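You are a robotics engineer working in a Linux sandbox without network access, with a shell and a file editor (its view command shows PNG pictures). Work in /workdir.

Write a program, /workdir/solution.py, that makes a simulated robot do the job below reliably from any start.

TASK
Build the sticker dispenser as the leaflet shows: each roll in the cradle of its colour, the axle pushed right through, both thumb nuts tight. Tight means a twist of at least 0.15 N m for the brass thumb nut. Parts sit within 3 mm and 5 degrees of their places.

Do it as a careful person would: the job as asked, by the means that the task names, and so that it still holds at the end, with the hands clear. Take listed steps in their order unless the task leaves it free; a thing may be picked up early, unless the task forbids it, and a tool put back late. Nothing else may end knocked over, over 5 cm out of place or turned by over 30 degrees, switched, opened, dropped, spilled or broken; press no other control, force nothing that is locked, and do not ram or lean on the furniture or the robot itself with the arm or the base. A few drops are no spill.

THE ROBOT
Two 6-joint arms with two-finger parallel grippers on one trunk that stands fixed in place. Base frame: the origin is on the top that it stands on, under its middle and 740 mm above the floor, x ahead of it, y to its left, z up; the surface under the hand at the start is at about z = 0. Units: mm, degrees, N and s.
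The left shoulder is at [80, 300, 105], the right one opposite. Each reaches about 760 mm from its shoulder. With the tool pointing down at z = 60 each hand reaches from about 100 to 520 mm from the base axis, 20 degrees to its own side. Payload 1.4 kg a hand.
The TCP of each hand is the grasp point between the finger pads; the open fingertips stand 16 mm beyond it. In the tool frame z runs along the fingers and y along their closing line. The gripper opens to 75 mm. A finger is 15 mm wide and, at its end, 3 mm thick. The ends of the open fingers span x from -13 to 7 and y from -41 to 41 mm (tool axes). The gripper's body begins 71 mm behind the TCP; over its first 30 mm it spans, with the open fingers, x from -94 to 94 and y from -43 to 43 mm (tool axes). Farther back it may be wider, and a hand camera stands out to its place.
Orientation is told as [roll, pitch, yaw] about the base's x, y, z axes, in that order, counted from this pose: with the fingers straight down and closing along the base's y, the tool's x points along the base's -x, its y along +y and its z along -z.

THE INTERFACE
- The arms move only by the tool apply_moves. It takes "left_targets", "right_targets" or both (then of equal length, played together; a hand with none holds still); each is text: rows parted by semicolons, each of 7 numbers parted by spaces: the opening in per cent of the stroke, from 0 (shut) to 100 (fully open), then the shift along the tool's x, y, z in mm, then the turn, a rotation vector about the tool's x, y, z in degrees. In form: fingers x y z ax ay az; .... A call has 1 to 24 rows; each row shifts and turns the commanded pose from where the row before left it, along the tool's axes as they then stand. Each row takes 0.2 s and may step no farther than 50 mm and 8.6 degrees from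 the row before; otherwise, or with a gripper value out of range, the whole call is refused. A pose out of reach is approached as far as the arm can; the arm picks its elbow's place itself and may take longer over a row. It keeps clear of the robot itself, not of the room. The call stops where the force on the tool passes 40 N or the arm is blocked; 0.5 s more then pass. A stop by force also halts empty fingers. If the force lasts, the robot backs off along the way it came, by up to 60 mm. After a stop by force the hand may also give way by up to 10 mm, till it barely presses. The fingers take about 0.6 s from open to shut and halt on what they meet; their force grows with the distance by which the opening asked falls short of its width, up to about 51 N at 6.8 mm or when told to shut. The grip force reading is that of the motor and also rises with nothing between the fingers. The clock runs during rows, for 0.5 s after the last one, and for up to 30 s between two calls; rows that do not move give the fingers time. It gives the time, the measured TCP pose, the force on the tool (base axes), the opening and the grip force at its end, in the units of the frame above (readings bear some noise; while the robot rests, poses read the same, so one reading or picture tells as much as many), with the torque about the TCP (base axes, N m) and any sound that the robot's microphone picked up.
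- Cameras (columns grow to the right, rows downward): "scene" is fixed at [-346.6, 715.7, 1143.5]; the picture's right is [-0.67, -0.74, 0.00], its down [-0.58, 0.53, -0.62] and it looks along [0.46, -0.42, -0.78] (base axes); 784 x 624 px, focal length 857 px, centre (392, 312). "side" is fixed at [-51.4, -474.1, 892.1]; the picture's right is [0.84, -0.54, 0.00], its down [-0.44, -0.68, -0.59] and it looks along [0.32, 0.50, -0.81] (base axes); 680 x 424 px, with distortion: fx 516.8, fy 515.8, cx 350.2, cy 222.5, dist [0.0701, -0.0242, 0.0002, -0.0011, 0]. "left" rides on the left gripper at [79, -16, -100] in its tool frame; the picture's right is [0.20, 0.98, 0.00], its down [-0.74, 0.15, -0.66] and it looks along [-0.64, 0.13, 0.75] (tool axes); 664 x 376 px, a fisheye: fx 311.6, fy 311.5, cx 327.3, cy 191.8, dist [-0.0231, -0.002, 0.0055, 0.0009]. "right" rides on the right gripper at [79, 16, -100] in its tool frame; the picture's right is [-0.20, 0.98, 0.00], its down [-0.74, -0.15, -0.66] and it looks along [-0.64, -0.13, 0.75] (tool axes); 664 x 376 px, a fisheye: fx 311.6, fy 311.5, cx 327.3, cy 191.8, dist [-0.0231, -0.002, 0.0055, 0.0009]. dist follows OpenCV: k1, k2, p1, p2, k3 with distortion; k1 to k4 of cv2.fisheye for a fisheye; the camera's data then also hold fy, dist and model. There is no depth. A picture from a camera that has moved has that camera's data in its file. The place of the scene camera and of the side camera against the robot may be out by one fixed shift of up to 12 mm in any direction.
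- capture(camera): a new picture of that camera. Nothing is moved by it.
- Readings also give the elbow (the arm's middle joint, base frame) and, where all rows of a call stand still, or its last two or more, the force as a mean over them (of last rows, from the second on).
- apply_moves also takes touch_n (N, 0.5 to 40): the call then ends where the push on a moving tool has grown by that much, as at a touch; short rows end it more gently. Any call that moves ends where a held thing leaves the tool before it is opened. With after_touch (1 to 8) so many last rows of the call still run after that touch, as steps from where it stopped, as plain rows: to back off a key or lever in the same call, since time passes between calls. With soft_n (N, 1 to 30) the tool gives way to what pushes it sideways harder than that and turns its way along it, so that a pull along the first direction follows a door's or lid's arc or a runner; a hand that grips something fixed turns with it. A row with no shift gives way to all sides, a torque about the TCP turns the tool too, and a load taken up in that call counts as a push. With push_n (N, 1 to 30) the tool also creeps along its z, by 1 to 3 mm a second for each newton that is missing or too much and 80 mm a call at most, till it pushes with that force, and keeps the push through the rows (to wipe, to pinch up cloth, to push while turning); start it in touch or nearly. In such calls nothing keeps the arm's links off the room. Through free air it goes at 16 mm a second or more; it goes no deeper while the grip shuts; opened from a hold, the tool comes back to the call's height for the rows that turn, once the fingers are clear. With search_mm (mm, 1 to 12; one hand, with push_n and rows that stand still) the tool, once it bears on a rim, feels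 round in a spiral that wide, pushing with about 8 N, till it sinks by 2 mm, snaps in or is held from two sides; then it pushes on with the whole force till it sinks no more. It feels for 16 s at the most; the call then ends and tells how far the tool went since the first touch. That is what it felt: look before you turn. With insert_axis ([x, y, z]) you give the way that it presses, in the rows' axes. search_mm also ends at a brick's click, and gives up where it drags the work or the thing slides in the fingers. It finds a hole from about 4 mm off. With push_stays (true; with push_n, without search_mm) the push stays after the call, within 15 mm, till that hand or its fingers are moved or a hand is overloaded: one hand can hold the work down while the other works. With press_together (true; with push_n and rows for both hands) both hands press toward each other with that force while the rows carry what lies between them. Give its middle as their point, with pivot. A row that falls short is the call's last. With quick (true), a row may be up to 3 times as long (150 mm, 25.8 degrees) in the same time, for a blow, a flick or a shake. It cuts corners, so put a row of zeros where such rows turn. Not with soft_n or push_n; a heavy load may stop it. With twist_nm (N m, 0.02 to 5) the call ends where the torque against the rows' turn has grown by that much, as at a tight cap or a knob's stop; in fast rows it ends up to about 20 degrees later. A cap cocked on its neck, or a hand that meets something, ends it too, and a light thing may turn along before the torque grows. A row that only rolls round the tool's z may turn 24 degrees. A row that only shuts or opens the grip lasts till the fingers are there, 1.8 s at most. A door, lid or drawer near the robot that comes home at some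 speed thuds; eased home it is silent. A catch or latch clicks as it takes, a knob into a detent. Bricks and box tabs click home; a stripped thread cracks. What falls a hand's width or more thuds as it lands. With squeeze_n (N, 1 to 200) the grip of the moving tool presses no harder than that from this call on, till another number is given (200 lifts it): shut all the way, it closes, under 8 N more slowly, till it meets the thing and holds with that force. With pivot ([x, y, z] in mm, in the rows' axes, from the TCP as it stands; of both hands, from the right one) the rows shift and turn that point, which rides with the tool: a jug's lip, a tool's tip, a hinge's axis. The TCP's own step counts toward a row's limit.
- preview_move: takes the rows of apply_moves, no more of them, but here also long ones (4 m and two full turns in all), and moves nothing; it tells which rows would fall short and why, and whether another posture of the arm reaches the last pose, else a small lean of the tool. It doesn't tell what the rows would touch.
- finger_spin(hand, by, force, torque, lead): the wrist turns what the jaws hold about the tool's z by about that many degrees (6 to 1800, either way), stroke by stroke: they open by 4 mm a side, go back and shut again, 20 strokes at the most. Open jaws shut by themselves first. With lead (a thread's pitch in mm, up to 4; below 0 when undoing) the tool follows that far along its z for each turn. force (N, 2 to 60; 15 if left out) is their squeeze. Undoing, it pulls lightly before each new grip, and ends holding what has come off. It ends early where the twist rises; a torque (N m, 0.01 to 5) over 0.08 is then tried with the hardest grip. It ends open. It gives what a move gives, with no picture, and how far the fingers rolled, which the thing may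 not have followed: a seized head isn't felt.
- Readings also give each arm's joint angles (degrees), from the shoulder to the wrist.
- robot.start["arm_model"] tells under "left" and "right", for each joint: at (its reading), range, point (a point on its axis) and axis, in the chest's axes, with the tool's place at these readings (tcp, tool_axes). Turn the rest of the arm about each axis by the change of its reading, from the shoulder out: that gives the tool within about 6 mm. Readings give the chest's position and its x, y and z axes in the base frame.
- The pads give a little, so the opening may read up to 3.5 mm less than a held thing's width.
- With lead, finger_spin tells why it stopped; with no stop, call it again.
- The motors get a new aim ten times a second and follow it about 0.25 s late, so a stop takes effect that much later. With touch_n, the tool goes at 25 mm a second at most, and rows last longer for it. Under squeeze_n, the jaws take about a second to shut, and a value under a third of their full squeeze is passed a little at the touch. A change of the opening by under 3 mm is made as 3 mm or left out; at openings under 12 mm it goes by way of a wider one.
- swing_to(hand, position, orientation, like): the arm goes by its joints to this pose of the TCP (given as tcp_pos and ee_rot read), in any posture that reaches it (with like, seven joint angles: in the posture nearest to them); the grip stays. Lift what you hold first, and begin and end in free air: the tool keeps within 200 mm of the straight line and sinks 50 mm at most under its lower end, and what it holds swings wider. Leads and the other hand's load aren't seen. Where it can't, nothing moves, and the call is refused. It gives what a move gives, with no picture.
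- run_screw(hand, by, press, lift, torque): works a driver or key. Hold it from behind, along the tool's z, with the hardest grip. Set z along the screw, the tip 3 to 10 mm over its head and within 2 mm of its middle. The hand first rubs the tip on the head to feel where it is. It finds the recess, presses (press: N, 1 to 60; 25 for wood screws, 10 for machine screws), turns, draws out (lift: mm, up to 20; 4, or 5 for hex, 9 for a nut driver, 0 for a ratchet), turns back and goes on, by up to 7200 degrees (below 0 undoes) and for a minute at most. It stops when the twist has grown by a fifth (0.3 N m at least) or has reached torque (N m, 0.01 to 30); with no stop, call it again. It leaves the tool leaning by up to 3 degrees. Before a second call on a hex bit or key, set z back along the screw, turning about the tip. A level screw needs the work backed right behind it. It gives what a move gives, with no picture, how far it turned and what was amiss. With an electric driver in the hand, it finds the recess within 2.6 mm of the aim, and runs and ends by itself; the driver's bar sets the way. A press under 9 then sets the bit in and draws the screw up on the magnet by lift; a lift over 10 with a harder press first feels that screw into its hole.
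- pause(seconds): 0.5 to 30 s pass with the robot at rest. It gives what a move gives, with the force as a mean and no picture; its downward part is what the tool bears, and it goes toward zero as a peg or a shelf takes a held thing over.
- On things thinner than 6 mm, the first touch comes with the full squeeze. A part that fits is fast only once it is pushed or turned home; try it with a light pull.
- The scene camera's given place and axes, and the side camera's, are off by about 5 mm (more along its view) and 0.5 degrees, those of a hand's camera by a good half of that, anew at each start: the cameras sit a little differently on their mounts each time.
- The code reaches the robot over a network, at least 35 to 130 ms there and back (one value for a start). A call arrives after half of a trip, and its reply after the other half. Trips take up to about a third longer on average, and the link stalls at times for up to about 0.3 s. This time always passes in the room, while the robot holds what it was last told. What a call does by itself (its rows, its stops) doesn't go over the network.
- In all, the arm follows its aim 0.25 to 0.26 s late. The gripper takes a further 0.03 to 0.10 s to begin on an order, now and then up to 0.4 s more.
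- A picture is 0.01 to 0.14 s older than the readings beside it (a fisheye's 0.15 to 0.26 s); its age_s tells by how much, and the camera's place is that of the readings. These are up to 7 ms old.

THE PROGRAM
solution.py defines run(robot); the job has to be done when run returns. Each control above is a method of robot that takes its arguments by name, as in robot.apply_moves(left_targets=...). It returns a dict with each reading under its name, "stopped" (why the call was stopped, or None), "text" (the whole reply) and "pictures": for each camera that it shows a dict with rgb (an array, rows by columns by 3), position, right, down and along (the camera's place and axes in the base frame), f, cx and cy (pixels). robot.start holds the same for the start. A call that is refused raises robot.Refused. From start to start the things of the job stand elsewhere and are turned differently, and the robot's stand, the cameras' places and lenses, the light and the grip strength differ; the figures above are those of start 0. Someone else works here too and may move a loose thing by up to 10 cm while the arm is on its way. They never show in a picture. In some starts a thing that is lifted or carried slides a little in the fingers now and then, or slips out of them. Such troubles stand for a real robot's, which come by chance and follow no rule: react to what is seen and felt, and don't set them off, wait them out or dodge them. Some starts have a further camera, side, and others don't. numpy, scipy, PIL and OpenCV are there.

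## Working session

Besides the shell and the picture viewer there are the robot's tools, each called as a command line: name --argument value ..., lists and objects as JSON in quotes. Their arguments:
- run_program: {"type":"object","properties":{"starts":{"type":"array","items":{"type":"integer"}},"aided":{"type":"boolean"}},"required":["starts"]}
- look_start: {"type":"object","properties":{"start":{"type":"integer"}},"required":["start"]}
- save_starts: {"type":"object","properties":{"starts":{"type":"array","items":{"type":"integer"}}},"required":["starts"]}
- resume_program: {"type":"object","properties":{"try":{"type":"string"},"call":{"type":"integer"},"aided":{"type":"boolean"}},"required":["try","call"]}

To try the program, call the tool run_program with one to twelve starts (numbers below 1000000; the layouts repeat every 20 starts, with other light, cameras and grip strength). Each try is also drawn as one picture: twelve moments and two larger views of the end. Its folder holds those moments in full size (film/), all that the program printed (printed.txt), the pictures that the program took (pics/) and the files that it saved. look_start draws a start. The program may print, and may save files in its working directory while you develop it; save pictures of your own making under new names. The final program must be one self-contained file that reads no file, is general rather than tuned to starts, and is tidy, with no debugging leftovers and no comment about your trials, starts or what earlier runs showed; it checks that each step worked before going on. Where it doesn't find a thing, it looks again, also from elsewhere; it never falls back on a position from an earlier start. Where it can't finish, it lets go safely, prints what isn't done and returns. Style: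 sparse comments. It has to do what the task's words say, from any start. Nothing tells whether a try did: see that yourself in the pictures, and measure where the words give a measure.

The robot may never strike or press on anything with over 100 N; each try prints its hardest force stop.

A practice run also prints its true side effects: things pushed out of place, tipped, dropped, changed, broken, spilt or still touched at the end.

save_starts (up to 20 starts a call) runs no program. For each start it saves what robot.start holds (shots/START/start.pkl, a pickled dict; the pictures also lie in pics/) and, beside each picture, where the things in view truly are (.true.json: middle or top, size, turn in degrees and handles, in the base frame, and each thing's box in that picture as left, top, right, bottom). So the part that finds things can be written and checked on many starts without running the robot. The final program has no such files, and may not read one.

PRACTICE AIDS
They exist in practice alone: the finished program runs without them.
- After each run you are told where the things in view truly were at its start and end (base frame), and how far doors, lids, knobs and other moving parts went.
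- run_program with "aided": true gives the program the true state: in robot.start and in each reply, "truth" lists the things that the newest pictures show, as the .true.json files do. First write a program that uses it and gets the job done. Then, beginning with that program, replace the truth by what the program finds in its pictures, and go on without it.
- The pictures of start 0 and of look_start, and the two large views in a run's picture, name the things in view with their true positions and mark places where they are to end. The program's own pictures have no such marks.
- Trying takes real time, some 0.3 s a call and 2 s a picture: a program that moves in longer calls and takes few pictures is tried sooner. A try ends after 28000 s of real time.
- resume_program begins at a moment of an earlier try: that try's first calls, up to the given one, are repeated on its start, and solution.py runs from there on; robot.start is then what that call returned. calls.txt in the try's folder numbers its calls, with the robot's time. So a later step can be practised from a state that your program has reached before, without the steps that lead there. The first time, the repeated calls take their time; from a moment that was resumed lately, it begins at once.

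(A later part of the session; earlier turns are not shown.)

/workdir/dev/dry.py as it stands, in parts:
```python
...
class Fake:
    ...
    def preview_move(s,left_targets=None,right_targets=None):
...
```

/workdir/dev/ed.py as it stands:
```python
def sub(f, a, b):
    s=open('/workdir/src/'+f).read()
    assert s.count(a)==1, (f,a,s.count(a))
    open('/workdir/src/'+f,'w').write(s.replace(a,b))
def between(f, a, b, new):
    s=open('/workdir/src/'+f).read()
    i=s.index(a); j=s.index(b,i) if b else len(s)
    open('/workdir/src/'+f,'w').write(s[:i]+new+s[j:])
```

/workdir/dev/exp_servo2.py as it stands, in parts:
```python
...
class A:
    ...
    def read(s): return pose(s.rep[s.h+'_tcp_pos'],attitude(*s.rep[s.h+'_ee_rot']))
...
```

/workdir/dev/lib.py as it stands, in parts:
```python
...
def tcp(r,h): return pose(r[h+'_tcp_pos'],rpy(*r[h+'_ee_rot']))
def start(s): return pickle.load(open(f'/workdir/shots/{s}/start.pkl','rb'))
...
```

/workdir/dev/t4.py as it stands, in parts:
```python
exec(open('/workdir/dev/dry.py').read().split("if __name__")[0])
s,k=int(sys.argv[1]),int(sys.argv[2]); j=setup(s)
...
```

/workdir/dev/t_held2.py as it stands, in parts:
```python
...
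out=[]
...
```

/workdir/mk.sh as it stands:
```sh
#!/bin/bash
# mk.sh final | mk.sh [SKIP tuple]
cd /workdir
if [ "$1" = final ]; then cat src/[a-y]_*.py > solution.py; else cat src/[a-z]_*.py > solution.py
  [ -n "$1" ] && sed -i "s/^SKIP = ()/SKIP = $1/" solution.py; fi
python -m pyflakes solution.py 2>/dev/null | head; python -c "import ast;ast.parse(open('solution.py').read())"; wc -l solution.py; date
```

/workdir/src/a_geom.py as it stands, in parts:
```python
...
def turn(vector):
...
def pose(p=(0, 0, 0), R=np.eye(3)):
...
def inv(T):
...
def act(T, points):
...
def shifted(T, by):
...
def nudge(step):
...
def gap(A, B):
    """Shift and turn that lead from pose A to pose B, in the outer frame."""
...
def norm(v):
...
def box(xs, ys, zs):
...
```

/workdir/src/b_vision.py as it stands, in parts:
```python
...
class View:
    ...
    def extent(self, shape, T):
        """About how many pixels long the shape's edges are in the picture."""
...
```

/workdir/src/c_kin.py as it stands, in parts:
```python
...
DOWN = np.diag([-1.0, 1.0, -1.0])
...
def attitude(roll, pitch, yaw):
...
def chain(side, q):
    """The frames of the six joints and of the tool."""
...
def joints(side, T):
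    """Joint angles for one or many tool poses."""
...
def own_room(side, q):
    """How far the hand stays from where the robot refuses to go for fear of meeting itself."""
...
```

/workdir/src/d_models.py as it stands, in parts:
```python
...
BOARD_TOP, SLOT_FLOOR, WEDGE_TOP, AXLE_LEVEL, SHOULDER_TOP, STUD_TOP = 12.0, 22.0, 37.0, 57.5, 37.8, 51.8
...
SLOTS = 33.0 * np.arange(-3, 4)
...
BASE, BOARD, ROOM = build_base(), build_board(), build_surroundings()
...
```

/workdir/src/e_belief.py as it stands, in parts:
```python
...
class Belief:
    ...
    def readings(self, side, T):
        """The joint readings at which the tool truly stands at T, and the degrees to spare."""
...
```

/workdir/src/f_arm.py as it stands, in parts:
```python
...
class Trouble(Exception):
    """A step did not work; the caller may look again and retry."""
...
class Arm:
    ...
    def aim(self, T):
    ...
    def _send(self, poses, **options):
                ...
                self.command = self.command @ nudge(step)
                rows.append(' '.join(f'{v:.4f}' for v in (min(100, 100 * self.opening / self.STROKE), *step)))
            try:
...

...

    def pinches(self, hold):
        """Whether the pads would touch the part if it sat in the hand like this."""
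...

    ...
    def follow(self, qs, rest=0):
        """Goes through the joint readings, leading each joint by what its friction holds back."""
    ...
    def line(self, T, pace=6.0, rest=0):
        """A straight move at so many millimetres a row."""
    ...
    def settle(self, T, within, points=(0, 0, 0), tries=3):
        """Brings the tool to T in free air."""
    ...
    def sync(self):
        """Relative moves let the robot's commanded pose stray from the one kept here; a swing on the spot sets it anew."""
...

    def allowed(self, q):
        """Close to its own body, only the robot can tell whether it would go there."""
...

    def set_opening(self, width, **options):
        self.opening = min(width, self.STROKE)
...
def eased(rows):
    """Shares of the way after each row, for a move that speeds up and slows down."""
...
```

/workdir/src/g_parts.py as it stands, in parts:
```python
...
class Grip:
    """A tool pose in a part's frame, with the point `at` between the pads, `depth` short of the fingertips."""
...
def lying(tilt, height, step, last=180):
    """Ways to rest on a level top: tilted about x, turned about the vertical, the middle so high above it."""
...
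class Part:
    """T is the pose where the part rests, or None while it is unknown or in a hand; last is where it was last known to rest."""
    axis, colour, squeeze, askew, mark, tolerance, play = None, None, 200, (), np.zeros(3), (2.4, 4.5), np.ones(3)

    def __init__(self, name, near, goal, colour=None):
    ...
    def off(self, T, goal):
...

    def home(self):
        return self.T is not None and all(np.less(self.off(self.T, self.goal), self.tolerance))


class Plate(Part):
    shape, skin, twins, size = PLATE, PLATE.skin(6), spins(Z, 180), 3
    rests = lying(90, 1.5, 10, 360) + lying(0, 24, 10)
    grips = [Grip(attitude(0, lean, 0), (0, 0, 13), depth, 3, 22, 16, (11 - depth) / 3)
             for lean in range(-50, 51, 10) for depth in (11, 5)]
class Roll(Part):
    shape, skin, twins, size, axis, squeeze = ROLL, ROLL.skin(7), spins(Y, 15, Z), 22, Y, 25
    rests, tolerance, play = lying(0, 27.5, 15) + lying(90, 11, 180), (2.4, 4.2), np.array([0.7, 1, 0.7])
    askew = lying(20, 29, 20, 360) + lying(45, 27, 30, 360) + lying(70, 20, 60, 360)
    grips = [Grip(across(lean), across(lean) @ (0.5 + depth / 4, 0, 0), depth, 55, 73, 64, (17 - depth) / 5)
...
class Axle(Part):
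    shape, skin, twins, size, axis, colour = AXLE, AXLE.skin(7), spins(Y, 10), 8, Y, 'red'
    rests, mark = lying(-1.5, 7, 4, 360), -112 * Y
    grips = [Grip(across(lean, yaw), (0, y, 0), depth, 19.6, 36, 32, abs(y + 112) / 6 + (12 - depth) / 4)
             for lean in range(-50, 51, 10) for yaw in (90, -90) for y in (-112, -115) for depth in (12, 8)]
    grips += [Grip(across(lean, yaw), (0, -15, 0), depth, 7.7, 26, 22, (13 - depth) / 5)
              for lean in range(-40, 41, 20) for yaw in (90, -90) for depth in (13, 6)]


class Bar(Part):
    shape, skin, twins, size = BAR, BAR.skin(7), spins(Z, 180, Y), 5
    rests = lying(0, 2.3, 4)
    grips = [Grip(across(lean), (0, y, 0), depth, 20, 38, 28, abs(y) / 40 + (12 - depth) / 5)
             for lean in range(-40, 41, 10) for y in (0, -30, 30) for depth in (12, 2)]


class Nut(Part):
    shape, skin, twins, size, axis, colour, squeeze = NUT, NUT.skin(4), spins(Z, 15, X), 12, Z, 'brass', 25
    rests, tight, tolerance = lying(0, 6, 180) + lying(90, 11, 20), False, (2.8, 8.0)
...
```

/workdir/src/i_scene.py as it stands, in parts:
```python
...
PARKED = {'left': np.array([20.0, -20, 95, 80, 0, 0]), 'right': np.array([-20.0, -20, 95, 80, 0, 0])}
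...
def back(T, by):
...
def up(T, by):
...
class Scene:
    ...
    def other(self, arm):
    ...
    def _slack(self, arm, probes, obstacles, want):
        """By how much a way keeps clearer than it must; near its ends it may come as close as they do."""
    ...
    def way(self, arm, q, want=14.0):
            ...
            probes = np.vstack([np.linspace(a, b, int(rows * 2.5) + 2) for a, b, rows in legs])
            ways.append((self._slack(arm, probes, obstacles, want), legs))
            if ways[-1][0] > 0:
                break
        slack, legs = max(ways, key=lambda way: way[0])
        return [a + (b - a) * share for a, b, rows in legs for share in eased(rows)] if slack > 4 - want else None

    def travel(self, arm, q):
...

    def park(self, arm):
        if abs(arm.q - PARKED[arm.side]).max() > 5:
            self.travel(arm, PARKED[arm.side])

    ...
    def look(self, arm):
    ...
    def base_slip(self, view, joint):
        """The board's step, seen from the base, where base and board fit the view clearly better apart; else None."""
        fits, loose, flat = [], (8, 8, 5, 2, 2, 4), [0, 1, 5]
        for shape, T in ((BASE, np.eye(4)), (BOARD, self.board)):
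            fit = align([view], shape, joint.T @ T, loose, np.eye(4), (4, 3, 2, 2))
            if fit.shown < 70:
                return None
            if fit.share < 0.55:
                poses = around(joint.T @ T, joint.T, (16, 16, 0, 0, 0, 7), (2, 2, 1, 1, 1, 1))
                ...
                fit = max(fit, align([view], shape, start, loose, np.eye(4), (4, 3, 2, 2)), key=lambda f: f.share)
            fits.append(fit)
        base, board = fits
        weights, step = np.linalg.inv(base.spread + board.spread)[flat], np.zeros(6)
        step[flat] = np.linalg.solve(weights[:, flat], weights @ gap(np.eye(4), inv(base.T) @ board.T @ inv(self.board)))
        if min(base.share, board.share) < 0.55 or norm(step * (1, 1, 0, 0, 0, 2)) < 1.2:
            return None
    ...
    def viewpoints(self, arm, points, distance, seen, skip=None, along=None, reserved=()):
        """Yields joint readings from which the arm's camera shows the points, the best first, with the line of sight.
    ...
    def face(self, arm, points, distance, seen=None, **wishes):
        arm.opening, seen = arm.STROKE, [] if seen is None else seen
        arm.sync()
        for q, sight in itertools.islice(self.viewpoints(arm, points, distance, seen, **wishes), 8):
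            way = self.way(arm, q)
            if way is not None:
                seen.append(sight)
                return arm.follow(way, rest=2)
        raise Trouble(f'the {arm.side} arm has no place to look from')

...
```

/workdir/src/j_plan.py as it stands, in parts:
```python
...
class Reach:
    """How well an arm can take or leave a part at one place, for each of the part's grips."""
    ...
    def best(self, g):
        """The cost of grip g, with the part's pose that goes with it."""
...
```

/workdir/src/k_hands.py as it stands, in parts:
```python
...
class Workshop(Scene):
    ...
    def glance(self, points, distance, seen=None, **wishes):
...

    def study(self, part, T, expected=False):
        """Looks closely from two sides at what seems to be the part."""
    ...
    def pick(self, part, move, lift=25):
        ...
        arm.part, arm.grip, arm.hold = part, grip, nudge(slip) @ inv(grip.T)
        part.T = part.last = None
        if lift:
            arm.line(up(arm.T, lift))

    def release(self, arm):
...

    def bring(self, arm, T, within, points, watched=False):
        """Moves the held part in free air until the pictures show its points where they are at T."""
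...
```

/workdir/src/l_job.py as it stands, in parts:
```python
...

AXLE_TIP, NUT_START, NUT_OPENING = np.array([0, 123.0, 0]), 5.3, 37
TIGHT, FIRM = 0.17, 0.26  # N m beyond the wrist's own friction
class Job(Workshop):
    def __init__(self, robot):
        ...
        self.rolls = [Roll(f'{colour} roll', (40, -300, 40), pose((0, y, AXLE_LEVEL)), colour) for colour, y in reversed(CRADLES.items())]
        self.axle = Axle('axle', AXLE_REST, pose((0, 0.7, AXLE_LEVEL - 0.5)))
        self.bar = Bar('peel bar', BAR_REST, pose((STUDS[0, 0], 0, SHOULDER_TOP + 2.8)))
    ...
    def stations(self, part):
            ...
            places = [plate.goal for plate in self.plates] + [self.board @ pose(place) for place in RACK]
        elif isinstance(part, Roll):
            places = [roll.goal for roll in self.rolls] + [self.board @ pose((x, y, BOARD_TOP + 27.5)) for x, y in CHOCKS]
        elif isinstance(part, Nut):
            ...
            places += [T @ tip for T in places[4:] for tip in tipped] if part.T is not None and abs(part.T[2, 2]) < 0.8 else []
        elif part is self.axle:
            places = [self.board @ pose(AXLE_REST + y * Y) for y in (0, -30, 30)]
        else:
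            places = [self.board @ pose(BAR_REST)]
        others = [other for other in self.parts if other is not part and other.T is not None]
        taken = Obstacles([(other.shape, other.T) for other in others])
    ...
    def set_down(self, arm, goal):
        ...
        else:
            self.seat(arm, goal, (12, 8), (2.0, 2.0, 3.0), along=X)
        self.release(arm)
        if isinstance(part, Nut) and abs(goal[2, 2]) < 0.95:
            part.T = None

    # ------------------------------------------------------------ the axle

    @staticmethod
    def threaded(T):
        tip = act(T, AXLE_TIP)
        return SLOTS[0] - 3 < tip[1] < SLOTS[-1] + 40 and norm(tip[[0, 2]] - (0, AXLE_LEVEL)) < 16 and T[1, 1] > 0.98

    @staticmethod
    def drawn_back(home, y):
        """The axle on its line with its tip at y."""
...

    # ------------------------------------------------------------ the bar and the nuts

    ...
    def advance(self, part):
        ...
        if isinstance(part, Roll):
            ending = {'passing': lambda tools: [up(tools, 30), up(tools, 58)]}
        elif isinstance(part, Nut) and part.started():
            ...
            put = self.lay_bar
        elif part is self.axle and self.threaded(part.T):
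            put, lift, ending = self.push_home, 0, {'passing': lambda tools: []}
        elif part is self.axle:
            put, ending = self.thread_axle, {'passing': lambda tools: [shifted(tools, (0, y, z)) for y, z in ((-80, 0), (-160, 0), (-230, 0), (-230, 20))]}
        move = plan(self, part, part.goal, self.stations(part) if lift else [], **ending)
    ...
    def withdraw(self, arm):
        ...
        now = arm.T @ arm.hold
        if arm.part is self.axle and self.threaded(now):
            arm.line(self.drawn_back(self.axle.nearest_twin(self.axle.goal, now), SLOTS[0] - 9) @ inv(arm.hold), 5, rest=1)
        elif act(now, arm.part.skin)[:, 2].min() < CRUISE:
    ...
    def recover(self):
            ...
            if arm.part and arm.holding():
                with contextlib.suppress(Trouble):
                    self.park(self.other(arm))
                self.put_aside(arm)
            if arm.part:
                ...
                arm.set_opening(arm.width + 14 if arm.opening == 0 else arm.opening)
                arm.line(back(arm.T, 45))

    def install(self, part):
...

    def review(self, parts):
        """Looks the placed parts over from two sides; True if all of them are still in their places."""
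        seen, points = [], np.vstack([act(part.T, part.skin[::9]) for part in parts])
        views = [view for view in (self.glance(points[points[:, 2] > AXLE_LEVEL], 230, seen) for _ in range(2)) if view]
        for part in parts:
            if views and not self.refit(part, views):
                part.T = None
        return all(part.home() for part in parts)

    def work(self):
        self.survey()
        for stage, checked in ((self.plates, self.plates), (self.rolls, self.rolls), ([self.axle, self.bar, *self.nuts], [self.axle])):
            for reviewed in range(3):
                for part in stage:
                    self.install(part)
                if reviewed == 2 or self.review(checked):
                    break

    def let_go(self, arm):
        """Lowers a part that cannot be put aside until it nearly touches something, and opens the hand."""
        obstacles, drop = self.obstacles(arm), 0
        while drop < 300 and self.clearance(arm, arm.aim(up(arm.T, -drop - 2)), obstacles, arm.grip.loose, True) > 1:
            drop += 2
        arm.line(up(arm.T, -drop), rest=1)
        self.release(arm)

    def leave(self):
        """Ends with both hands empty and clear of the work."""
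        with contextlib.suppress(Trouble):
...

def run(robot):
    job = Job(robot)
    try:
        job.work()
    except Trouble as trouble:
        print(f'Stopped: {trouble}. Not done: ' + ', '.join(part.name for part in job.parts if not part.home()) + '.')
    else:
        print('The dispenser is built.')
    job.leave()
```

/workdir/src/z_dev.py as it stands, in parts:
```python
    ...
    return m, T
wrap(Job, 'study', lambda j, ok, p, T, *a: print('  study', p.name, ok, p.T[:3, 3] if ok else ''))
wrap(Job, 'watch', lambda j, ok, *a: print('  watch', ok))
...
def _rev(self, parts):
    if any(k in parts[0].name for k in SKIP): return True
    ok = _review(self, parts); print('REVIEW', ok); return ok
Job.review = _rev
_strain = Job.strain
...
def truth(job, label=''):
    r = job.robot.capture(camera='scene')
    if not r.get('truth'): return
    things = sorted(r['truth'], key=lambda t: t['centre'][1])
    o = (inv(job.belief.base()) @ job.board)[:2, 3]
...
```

```bash
cd /workdir && cp -r src v/src_bak_019 && python - <<'EOF'
exec(open('/workdir/dev/ed.py').read())
# slide test
sub('i_scene.py', '''        fits, loose, flat = [], (8, 8, 5, 2, 2, 4), [0, 1, 5]
        for shape, T in ((BASE, np.eye(4)), (BOARD, self.board)):
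            fit = align([view], shape, joint.T @ T, loose, np.eye(4), (4, 3, 2, 2))
            if fit.shown < 70:
                return None
''', '''        fits, gains, loose, flat = [], [], (8, 8, 5, 2, 2, 4), [0, 1, 5]
        for shape, T in ((BASE, np.eye(4)), (BOARD, self.board)):
            if view.extent(shape, joint.T @ T) < 220:
                return None
            fit = align([view], shape, joint.T @ T, loose, np.eye(4), (4, 3, 2, 2))
''')
sub('i_scene.py', '''            fits.append(fit)
        base, board = fits''', '''            fits.append(fit)
            gains.append(fit.share - align([view], shape, joint.T @ T, (0.01,) * 6, None, (2,)).share)
        base, board = fits''')
sub('i_scene.py', "if min(base.share, board.share) < 0.55 or norm(", "if min(base.share, board.share) < 0.55 or max(gains) < 0.15 or norm(")
# previews
between('f_arm.py', "    def allowed(self, q):", "    def set_opening", '''    def row(self, step):
        return ' '.join(f'{v:.4f}' for v in (min(100, 100 * self.opening / self.STROKE), *step))

    def preview(self, qs):
        """What the robot says of a way through the joint readings."""
        poses = [self.command] + [chain(self.side, q)[-1] for q in qs[::-1][::len(qs) // 24 + 1][::-1]]
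        rows = [self.row(gap(np.eye(4), inv(A) @ B)) for A, B in zip(poses, poses[1:])]
        try:
            return self.robot.preview_move(**{self.side + '_targets': ';'.join(rows)})['text']
        except self.robot.Refused:
            return ''

    def allowed(self, q):
        """Close to its own body, only the robot can tell whether it would go there."""
        text = self.preview([q]) if own_room(self.side, q) < 8 else ''
        return 'fall short' not in text or 'another posture' in text

''')
sub('f_arm.py', "rows.append(' '.join(f'{v:.4f}' for v in (min(100, 100 * self.opening / self.STROKE), *step)))", "rows.append(self.row(step))")
sub('i_scene.py', '''            ways.append((self._slack(arm, probes, obstacles, want), legs))
            if ways[-1][0] > 0:
                break
        slack, legs = max(ways, key=lambda way: way[0])
        return [a + (b - a) * share for a, b, rows in legs for share in eased(rows)] if slack > 4 - want else None
''', '''            slack = self._slack(arm, probes, obstacles, want)
            way = [a + (b - a) * share for a, b, rows in legs for share in eased(rows)]
            if slack > 4 - want and (self.parked(self.other(arm)) or 'other arm' not in arm.preview(way)):
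                ways.append((slack, way))
                if slack > 0:
                    break
        return max(ways, key=lambda way: way[0])[1] if ways else None
''')
sub('i_scene.py', '''    def park(self, arm):
        if abs(arm.q - PARKED[arm.side]).max() > 5:
''', '''    @staticmethod
    def parked(arm):
        return abs(arm.q - PARKED[arm.side]).max() < 5

    def park(self, arm):
        if not self.parked(arm):
''')
sub('i_scene.py', '''        arm.opening, seen = arm.STROKE, [] if seen is None else seen
        arm.sync()
        for q, sight in itertools.islice(self.viewpoints(arm, points, distance, seen, **wishes), 8):
            way = self.way(arm, q)
            if way is not None:
                seen.append(sight)
                return arm.follow(way, rest=2)
''', '''        arm.opening, seen, barred = arm.STROKE, [] if seen is None else seen, []
        arm.sync()
        for q, sight in self.viewpoints(arm, points, distance, seen, **wishes):
            if any(abs(q - other).max() < 20 for other in barred):
                continue
            way = self.way(arm, q)
            if way is not None:
                seen.append(sight)
                return arm.follow(way, rest=2)
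            barred.append(q)
            if len(barred) > 7:
                break
''')
# pick
sub('k_hands.py', '''        part.T = part.last = None
        if lift:
            arm.line(up(arm.T, lift))
''', '''        part.T = None
        if lift:
            lifted = up(arm.T, lift)
            arm.line(lifted)
            if lifted[2, 3] - arm.T[2, 3] > 10:
                arm.line(tool)
                self.release(arm)
                raise Trouble(f'the {part.name} does not come away')
''')
sub('k_hands.py', '''    def study(self, part, T, expected=False):''', '''    def gauge(self, part, views):
        """Measures how far a part in the row leans or has slid; False if the views do not show it in its seat."""
        frame, give = pose(act(part.goal, part.pivot)), np.array(part.give)
        starts = [frame @ nudge(k * give * (give == give.max())) @ inv(frame) @ part.goal for k in (0, -0.7, 0.7, -1.4, 1.4)]
        fit = max((align(views, part.shape, part.goal, give, frame, (3, 2, 2), start) for start in starts), key=lambda f: f.lead)
        if fit.lead > 2:
            self.record(part, fit.T, views)
        return fit.lead > 2

    def study(self, part, T, expected=False):''')
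sub('k_hands.py', '''    def bring(self, arm, T, within''', '''    def pinch(self, part):
        """Closes the fingers on a seated part where it ought to stand, which rights and centres it, and lets go."""
        obstacles = self.obstacles(without=part)
        reaches = [Reach(self, arm, part, part.goal, True, obstacles, lambda tools: [], grips=part.pinches) for arm in self.arms]
        options = [(*reach.best(g), reach.arm, grip) for reach in reaches for g, grip in enumerate(part.pinches)]
        _, T, arm, grip = min(options, key=lambda option: option[0])
        if T is None:
            raise Trouble(f'no hand can set the {part.name} straight')
        tool = T @ grip.T
        arm.shunned.append(arm.aim(tool))
        self.park(self.other(arm))
        arm.opening = grip.wide
        self.travel(arm, arm.aim(back(tool, 42)))
        self.look(arm)
        arm.settle(back(tool, 20), (1.5, 0.8, 3))
        self.look(arm)
        arm.line(tool, rest=1)
        arm.set_opening(0, squeeze_n=20)
        arm.set_opening(grip.wide)
        arm.line(back(tool, 42))
        self.record(part, part.goal)

    def bring(self, arm, T, within''')
# parts
sub('g_parts.py', '''    axis, colour, squeeze, askew, mark, tolerance, play = None, None, 200, (), np.zeros(3), (2.4, 4.5), np.ones(3)
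''', '''    axis, colour, squeeze, askew, pinches = None, None, 200, (), ()
    mark, pivot, tolerance, play = np.zeros(3), np.zeros(3), (2.4, 4.5), np.ones(3)
''')
sub('g_parts.py', '''    def home(self):
        return self.T is not None and all(np.less(self.off(self.T, self.goal), self.tolerance))
''', '''    def seated(self):
        return all(np.less(self.off(self.T, self.goal), (4.5, 10))) and abs(self.T - self.goal)[2, 3] < 1.5

    def home(self):
        return self.T is not None and all(np.less(self.off(self.T, self.goal), self.tolerance))
''')
sub('g_parts.py', '''    rests = lying(90, 1.5, 10, 360) + lying(0, 24, 10)
''', '''    rests, tolerance = lying(90, 1.5, 10, 360) + lying(0, 24, 10), (2.2, 3.2)
    pivot, give = -20 * Z, (0.7, 0.4, 0.3, 5, 0.3, 0.5)
    pinches = [Grip(attitude(0, lean, 0), (36.5 - lean / 10, 0, lean / 10 - 6), 5, 3, 22, 22) for lean in (0, 10, 20, 30)]
''')
sub('g_parts.py', '''lying(90, 11, 180), (2.4, 4.2), np.array([0.7, 1, 0.7])
''', '''lying(90, 11, 180), (2.1, 3.5), np.array([0.6, 1, 0.6])
    give, pinches = (1, 2.5, 0.7, 2, 0.3, 2), [Grip(DOWN, (0, 0, 27.5), 8, 22, 32.5, 32.5)]
''')
sub('g_parts.py', '''    rests, mark = lying(-1.5, 7, 4, 360), -112 * Y
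''', '''    rests, mark, tip, give = lying(-1.5, 7, 4, 360), -112 * Y, 123 * Y, (0.5, 5, 0.4, 0.1, 0.1, 0.15)
''')
sub('g_parts.py', '''              for lean in range(-40, 41, 20) for yaw in (90, -90) for depth in (13, 6)]
''', '''              for lean in range(-40, 41, 20) for yaw in (90, -90) for depth in (13, 6)]

    def threaded(self, T):
        if T is None:
            return False
        tip = act(T, self.tip)
        return SLOTS[0] - 3 < tip[1] < SLOTS[-1] + 40 and norm(tip[[0, 2]] - (0, AXLE_LEVEL)) < 16 and T[1, 1] > 0.98

    def home(self):
        """The first plate, if it stands upright, keeps the knob from going too far."""
        return self.threaded(self.T) and (self.T - self.goal)[1, 3] > -1.6
''')
# job
between('l_job.py', "    @staticmethod\n    def threaded(T):", "    # ------------------------------------------------------------ the bar and the nuts", '''    def drawn_back(self, home, y):
        """The axle on its line with its tip at y."""
        return shifted(home, Y * (y - act(home, self.axle.tip)[1]))

    def thread_axle(self, arm, home):
        entry = self.drawn_back(home, SLOTS[0] - 9)
        self.travel(arm, arm.aim(up(entry, 15) @ inv(arm.hold)))
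        for _ in range(3):
            shaft = act(self.see_held(arm), np.outer(range(-100, 121, 20), Y))
            watching = self.watch(arm, shaft * (1, 1, 0) + (AXLE_LEVEL + 3) * Z, X, [entry])
            self.see_held(arm, watching)
            self.bring(arm, entry, (1.0, 2.5, 1.0), [self.axle.tip, self.axle.mark], watching)
            self.park(self.other(arm))
            if self.push_axle(arm, home):
                return self.release(arm)
            self.withdraw(arm)
        raise Trouble('the axle does not go through the plates')

    def push_axle(self, arm, home):
        """Pushes the axle through plate after plate; where its tip stubs, it tries again a little to each side.

        The axle drags the plates over in their slots, and goes back with them when they are righted, so it is pushed that much farther.
        """
        for y in SLOTS[SLOTS > act(arm.T @ arm.hold, self.axle.tip)[1] - 5]:
            for lean in ((0, 0, 0), (-0.7, 0, 0), (0.7, 0, 0), (0, 0, 0.7), (0, 0, -0.7)):
                there = self.drawn_back(home, y + 11) @ pose(self.axle.mark, turn(lean)) @ pose(-self.axle.mark) @ inv(arm.hold)
                arm.line(there, 4, rest=1)
                self.look(arm)
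                if there[1, 3] - arm.T[1, 3] < 4.5:
                    break
                arm.line(self.drawn_back(home, y - 9) @ inv(arm.hold), 4)
            else:
                return False
        for _ in range(3):
            if (self.see_held(arm) - home)[1, 3] < PLATE_PLAY - 1:
                arm.line(shifted(home, PLATE_PLAY * Y) @ inv(arm.hold), 3, rest=1)
        return True

    def push_home(self, arm, home):
        if not self.push_axle(arm, home):
            raise Trouble('the axle does not go through the plates')
        self.release(arm)

''')
sub('l_job.py', "AXLE_TIP, NUT_START, NUT_OPENING = np.array([0, 123.0, 0]), 5.3, 37", "PLATE_PLAY, NUT_START, NUT_OPENING = 3.3, 5.3, 37")
sub('l_job.py', "pose((0, 0.7, AXLE_LEVEL - 0.5))", "pose((0, 0.7, AXLE_LEVEL - 0.6))")
sub('l_job.py', '''        if isinstance(part, Roll):
            ending = {'passing\'''', '''        if part.pinches and (part.seated() or self.axle.threaded(self.axle.T)):
            return self.pinch(part)
        elif isinstance(part, Roll):
            ending = {'passing\'''')
sub('l_job.py', "elif part is self.axle and self.threaded(part.T):", "elif part is self.axle and part.threaded(part.T):")
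sub('l_job.py', "((-80, 0), (-160, 0), (-230, 0), (-230, 20))", "((-80, 0), (-160, 0), (-238, 0), (-232, 20))")
sub('l_job.py', "self.axle and self.threaded(now):", "self.axle and self.axle.threaded(now):")
sub('l_job.py', "now), SLOTS[0] - 9) @", "now), SLOTS[0] - 16) @")
sub('l_job.py', '''        else:
            self.seat(arm, goal, (12, 8), (2.0, 2.0, 3.0), along=X)
''', '''        elif part is self.axle:
            self.seat(arm, goal, (14, 12), (2.0, 4.0, 3.0), [(0, -60, 0), (0, 80, 0)], True, X, (3, 9, 4))
        else:
            self.seat(arm, goal, (12, 8), (2.0, 2.0, 3.0), along=X)
''')
sub('l_job.py', '''                arm.line(back(arm.T, 45))
''', '''                with contextlib.suppress(Trouble):
                    arm.line(back(arm.T, 45))
''')
between('l_job.py', "    def review(self, parts):", "    def let_go(self, arm):", '''    def review(self, parts):
        """Looks the row over from above. Plates and rolls that are on the axle cannot have left it."""
        views = [self.glance(box((-36, 0, 36), (y - 60, y, y + 60), [72]), 190, along=Z) for y in (-55, 55)]
        views = [view for view in views if view and view.located]
        for part in parts if views else ():
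            locked = part.pinches and self.axle.threaded(self.axle.T)
            if not (self.gauge(part, views) or locked or self.refit(part, views)):
                part.T = None

    def put_right(self, parts):
        """Corrects one plate or the axle at a time, since they move together, and the rolls last."""
        for _ in range(10):
            self.review(parts)
            wrong = [part for part in parts if not part.home()]
            if not wrong:
                return
            for part in wrong if isinstance(wrong[0], Roll) else wrong[:1]:
                self.install(part)

    def work(self):
        self.survey()
        row = [*self.plates, self.axle, *self.rolls]
        for stage, checked in ((self.plates, self.plates), (self.rolls, self.plates + self.rolls), ([self.axle], row), ([self.bar, *self.nuts], row)):
            for part in stage:
                self.install(part)
            self.put_right(checked)

''')
sub('z_dev.py', '''    if any(k in parts[0].name for k in SKIP): return True
    ok = _review(self, parts); print('REVIEW', ok); return ok
''', '''    _review(self, parts); print('REVIEW wrong:', [p.name for p in parts if not p.home()]); truth(self, 'review')
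''')
sub('z_dev.py', "wrap(Job, 'study',", '''_gauge = Job.gauge
def _g(job, p, views):
    ok = _gauge(job, p, views); f = _align(views, p.shape, p.T if ok else p.goal, (.05,) * 6, None, (2,))
    for v in views: v.rec['fits'].append((p.name, type(p).__name__, f.T))
    print(f'  gauge {p.name} {"ok" if ok else "FAILED"} {f.share:.2f}/{f.count:.0f}', gap(p.goal, f.T).round(1)); return ok
Job.gauge = _g
_pinch = Job.pinch
def _p(job, p):
    print('PINCH', p.name); _pinch(job, p)
Job.pinch = _p
wrap(Arm, 'preview', lambda a, t, qs: 'short' in t and print('    preview', a.side, len(qs), t[:160].replace('\\n', ' ')))
wrap(Job, 'study',''')
sub('z_dev.py', "    r = job.robot.capture(camera='scene')\n    if not r.get('truth'): return\n", "    if not job.robot.start.get('truth'): return\n    r = job.robot.capture(camera='scene')\n")
EOF
grep -n "AXLE_TIP\|\.pinches" src/*.py dev/dry.py | cut -c1-140; cat dev/dry.py
```

```text
src/k_hands.py:101:            return [fit for fit in found if arm.pinches(inv(tool) @ fit.T)]
src/k_hands.py:172:        reaches = [Reach(self, arm, part, part.goal, True, obstacles, lambda tools: [], grips=part.pinches) for arm in se
src/k_hands.py:173:        options = [(*reach.best(g), reach.arm, grip) for reach in reaches for g, grip in enumerate(part.pinches)]
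src/l_job.py:205:        if part.pinches and (part.seated() or self.axle.threaded(self.axle.T)):
src/l_job.py:286:            locked = part.pinches and self.axle.threaded(self.axle.T)
exec(open('/workdir/dev/lib.py').read())
import traceback
NUTS={0:[(147,-176,18),(129,-271,11,90)],1:[(230,-180,18),(215,-219,18)],2:[(230,-230,18),(259,-329,18)],3:[(191,-231,18),(129,-175,11,43)],4:[(252,-222,18),(176,-128,6)],
5:[(230,-130,18),(76,-167,6)],6:[(246,-281,18),(192,-338,18)],8:[(212,-124,18),(230,-80,18)],9:[(230,-230,18),(193,-300,18)],12:[(230,-80,18),(176,-187,6)],13:[(195,-174,18),(180,-130,18)],
15:[(125,-227,6),(180,-305,18)],16:[(230,-330,18),(166,-404,6)],18:[(230,-280,18),(223,-324,18)]}
class Fake:
    class Refused(Exception): pass
    def __init__(s,n):
        s.start=start(n); s.r=dict(s.start); s.r['stopped']=None; s.r['text']=''; s.t=0; s.grip=0
    def put(s,h,T):
        s.r[h+'_tcp_pos']=T[:3,3].copy(); s.r[h+'_ee_rot']=Rotation.from_matrix(T[:3,:3]@DOWN).as_euler('xyz',degrees=True)
    def apply_moves(s,left_targets=None,right_targets=None,**k):
        h='left' if left_targets else 'right'; T=tcp(s.r,h)
        for row in (left_targets or right_targets).split(';'):
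            v=np.array(row.split(),float); T=T@nudge(v[1:]); s.t+=.2
            q=joints(h,T)
            if spare(q)<-1.9: print('LIMIT',q)
        s.t+=.6; s.put(h,T); s.r[h+'_width']=max(v[0]*.755,s.grip if v[0]==0 else 0); return dict(s.r)
    def preview_move(s,left_targets=None,right_targets=None):
        h='left' if left_targets else 'right'; s.np=getattr(s,'np',0)+1
        q=joints(h,tcp(s.r,h)@nudge(np.array((left_targets or right_targets).split(),float)[1:])); return dict(text='ok' if own_room(h,q)>-1 else 'fall short')
    def swing_to(s,**k): return dict(s.r)
    def finger_spin(s,**k): s.r['stopped']='twist'; r=dict(s.r); s.r['stopped']=None; return r
class V: pass
def look(self,arm):
    v=V(); v.tool=arm.T; v.T=arm.T@arm.mount; v.blockers=[]; v.located=True; self.robot.t+=.1; return v
Scene.look=look
def refit(self,part,views,T=None):
    m=self.move
    if norm(part.T[:3,3]-m.end[:3,3])<14 and norm(part.T[:3,3]-m.start[:3,3])>0.01: self.record(part,m.end)
    return True
Job.refit=refit
Job.fit_held=lambda self,arm,views: arm.T@arm.hold
_pick=Job.pick
def pick(self,part,move,*a):
    self.move=move; self.robot.grip=move.grip.width; g=move.start@move.grip.T; e=move.end@move.grip.T
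    self.out.append(f"{part.name.split()[0][:3]}:{move.arm.side[0]}{move.cost:.1f}"+('' if move.final else f'>{move.end[:2,3].round(0)}')+(f'w{move.grip.width}' if move.grip.width in(22,19.6) and 'nut' not in part.name else ''))
    return _pick(self,part,move,*a)
Job.pick=pick
_w=Job.watch
def watch(self,*a):
    r=_w(self,*a); self.out.append('W' if r else 'NOWATCH'); return r
Job.watch=watch
def tighten(self,nut):
    arm,tools=self.stroke(nut); self.out.append(f'T{arm.side[0]}{len(tools)}'); nut.tight=True; nut.T=nut.goal
Job.tighten=tighten
def fnd(self,p,views=()):
    p.T=pose((*self.move.end[:2,3],BOARD_TOP+6)); return True
Job.find=fnd
def setup(s):
    j=Job(Fake(s)); K=kit_of(s); j.belief.kit=pose(K); j.out=[]
    Arm.lag=staticmethod(lambda q: np.full(6,.001))
    for p in [*j.plates,j.axle,j.bar]: p.T=pose(p.near)
    for p in j.rolls:
        t=[t for t in truth(s) if t['name'].startswith(p.colour)][0]
        p.T=pose(t['centre']-K,turn(Z*(t['yaw']-90)))
    for p,n in zip(j.nuts,NUTS.get(s,[K+(-100,-260,18),K+(-100,-335,18)])): p.T=pose(np.array(n[:3])-K,turn(Y*(n[3] if len(n)>3 else 0)))
    return j
if __name__=='__main__':
  for s in map(int,sys.argv[1:]):
    j=setup(s); t=time.time()
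    try:
        for a in j.arms: j.park(a)
        for p in j.parts:
            if isinstance(p,Plate): p.T=p.goal
            else: j.install(p)
    except Exception as e:
        print(repr(e)) if isinstance(e,Trouble) else traceback.print_exc()
    print(s,' '.join(j.out),f'previews {getattr(j.robot,"np",0)} sim {j.robot.t:.0f} cpu {time.time()-t:.0f}',flush=True)
```

```bash
cd /workdir && python - <<'EOF'
exec(open('/workdir/dev/ed.py').read())
sub('k_hands.py', "arm.pinches(inv(tool)", "arm.touches(inv(tool)")
sub('f_arm.py', "def pinches(self, hold):", "def touches(self, hold):")
between('l_job.py', "def run(robot):", None, '''def run(robot):
    job = Job(robot)
    try:
        job.work()
    except Trouble as trouble:
        print(f'Stopped: {trouble}.')
    job.leave()
    left = [part.name for part in job.parts if not part.home()]
    print('Not done: ' + ', '.join(left) + '.' if left else 'The dispenser is built.')
''')
s=open('/workdir/dev/dry.py').read()
s=s.replace("        q=joints(h,tcp(s.r,h)@nudge(np.array((left_targets or right_targets).split(),float)[1:]));", "        if ';' in (left_targets or right_targets): return dict(text='ok')\n        q=joints(h,tcp(s.r,h)@nudge(np.array((left_targets or right_targets).split(),float)[1:]));")
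s=s.replace("            else: j.install(p)\n", "            else: j.install(p)\n        for p in (j.plates[0],j.plates[3],j.plates[6],j.rolls[0],j.rolls[5]):\n            j.pinch(p); a=[a for a in j.arms if not j.parked(a)][0]; j.out.append(f'P{a.side[0]}{np.degrees(np.arccos(-a.T[2,2])):.0f}')\n        j.axle.T=shifted(j.axle.goal,-3*Y); j.install(j.axle)\n")
s=s.replace("    if norm(part.T[:3,3]-m.end[:3,3])<14 and norm(part.T[:3,3]-m.start[:3,3])>0.01","    if norm(part.T[:3,3]-m.end[:3,3])<14 and norm(part.T[:3,3]-m.start[:3,3])>0.01")
open('/workdir/dev/dry.py','w').write(s)
EOF
export OMP_NUM_THREADS=1; (python dev/dry.py 0 1 2 3 4 5 6 7 8 9 > v/s1.txt 2>&1 & python dev/dry.py 10 11 12 13 14 15 16 17 18 19 > v/s2.txt 2>&1; wait); cat v/s1.txt v/s2.txt | sed 's/^\([0-9]*\) .*\(axl:[^ ]*\) \(W\|NOW\)/\1 \2 \3/' | cut -c1-230
```

```text
0 axl:r5.1w19.6 W pee:l1.1 W thu:l0.9 Tl25 thu:r15.3>[ -55. -255.] thu:r0.1 Tl25 Pr0 Pl0 Pl0 Pl15 Pl15 axl:l0.3w19.6 previews 32 sim 407 cpu 9
1 axl:r5.1w19.6 W pee:l1.1 W thu:l1.2 Tl25 thu:r0.1 Tl25 Pr0 Pl0 Pl0 Pl15 Pr15 axl:l0.3w19.6 previews 12 sim 390 cpu 7
2 axl:r2.7w19.6 W pee:l1.1 W thu:r0.1>[-112.    0.] thu:l0.1 Tl25 thu:r0.1 Tr25 Pr0 Pl0 Pl0 Pl15 Pr15 axl:l1.0w19.6 previews 12 sim 412 cpu 7
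3 axl:r5.1w19.6 W pee:l1.1 W thu:r0.1>[-112. -160.] thu:l0.1 Tl25 thu:r4.2 Tl25 Pr0 Pl0 Pl0 Pl15 Pl15 axl:l0.3w19.6 previews 19 sim 389 cpu 8
4 axl:l4.3w19.6 W pee:l1.1 W thu:r0.1>[-112. -160.] thu:l0.1 Tl25 thu:r0.7 Tl25 Pl0 Pl0 Pl0 Pl15 Pr15 axl:l0.3w19.6 previews 13 sim 454 cpu 10
5 axl:l4.3w19.6 W pee:l1.1 W thu:l0.3 Tl25 thu:r1.0>[ -55. -345.] thu:r0.3 Tl25 Pl0 Pl0 Pl0 Pl15 Pr15 axl:l0.3w19.6 previews 36 sim 455 cpu 10
6 axl:r1.1w19.6 W pee:l1.1 W thu:r2.0 Tl25 thu:r0.1 Tr25 Pr0 Pr0 Pl0 Pl15 Pr15 axl:r1.2w19.6 previews 14 sim 378 cpu 6
7 axl:r2.7w19.6 W pee:l1.1 W thu:r0.1>[-112.    0.] thu:l0.1 Tl25 thu:r0.1 Tr25 Pr0 Pl0 Pl0 Pl15 Pr15 axl:l1.0w19.6 previews 12 sim 406 cpu 6
8 axl:l1.9w19.6 W pee:l1.1 W thu:l0.3 Tl25 thu:r0.8 Tl25 Pl0 Pl0 Pl0 Pl15 Pl15 axl:l0.1w19.6 previews 8 sim 391 cpu 9
9 axl:r2.7w19.6 W pee:l1.1 W thu:r0.1>[-112.    0.] thu:l0.1 Tl25 thu:r0.1 Tr25 Pr0 Pl0 Pl0 Pl15 Pr15 axl:l1.0w19.6 previews 17 sim 412 cpu 6
10 axl:r2.7w19.6 W pee:l1.1 W thu:r0.1>[-112.    0.] thu:l0.1 Tl25 thu:r0.1 Tr25 Pr0 Pl0 Pl0 Pl15 Pr15 axl:l1.0w19.6 previews 12 sim 401 cpu 7
11 axl:r2.7w19.6 W pee:l1.1 W thu:r0.1>[-112.    0.] thu:l0.1 Tl25 thu:r0.1 Tr25 Pr0 Pl0 Pl0 Pl15 Pr15 axl:l1.0w19.6 previews 12 sim 412 cpu 7
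12 axl:l1.9w19.6 W pee:l1.1 W thu:l0.2 Tl25 thu:r0.8 Tl25 Pl0 Pl0 Pl0 Pl15 Pl15 axl:l0.1w19.6 previews 8 sim 408 cpu 9
13 axl:l3.1w19.6 W pee:l1.1 W thu:l1.4 Tl25 thu:r0.1 Tl25 Pl0 Pl0 Pl0 Pl15 Pr15 axl:l0.1w19.6 previews 13 sim 397 cpu 9
14 axl:r2.7w19.6 W pee:l1.1 W thu:r0.1>[-112.    0.] thu:l0.1 Tl25 thu:r0.1 Tr25 Pr0 Pl0 Pl0 Pl15 Pr15 axl:l1.0w19.6 previews 12 sim 422 cpu 7
15 axl:r3.6w19.6 W pee:l1.1 W thu:l8.9 Tl25 thu:r0.1 Tl25 Pr0 Pl0 Pl0 Pl15 Pl15 axl:l0.7w19.6 previews 32 sim 369 cpu 7
16 axl:r0.3w19.6 W pee:l1.3 W thu:r1.2 Tl25 thu:r0.1 Tr25 Pr0 Pr0 Pl0 Pl15 Pr15 axl:r0.4w19.6 previews 14 sim 396 cpu 6
17 axl:r2.7w19.6 W pee:l1.1 W thu:r0.1>[-112.    0.] thu:l0.1 Tl25 thu:r0.1 Tr25 Pr0 Pl0 Pl0 Pl15 Pr15 axl:l1.0w19.6 previews 12 sim 399 cpu 7
18 axl:r1.1w19.6 W pee:l1.1 W thu:r2.0 Tl25 thu:r0.1 Tr25 Pr0 Pr0 Pl0 Pl15 Pr15 axl:r1.2w19.6 previews 12 sim 383 cpu 6
19 axl:r5.1w19.6 W pee:l1.1 W thu:l1.2 Tl25 thu:r0.1 Tl25 Pr0 Pl0 Pl0 Pl15 Pr15 axl:l0.3w19.6 previews 11 sim 383 cpu 7
```

```bash
cd /workdir && ./mk.sh && wc -l solution.py src/*.py && ls runs | tail -20
```

```text
2202 solution.py
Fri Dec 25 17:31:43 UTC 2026
  2202 solution.py
    89 src/a_geom.py
   305 src/b_vision.py
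    68 src/c_kin.py
   117 src/d_models.py
    88 src/e_belief.py
   181 src/f_arm.py
   116 src/g_parts.py
    77 src/h_find.py
   345 src/i_scene.py
    91 src/j_plan.py
   232 src/k_hands.py
   340 src/l_job.py
   153 src/z_dev.py
  4404 total
016_start33
016_start35
016_start36
018_start21
018_start22
018_start26
019_start40
019_start41
019_start42
019_start43
019_start44
019_start45
019_start46
019_start48
019_start52
019_start53
019_start55
019_start56
020_start41
021_start41
```

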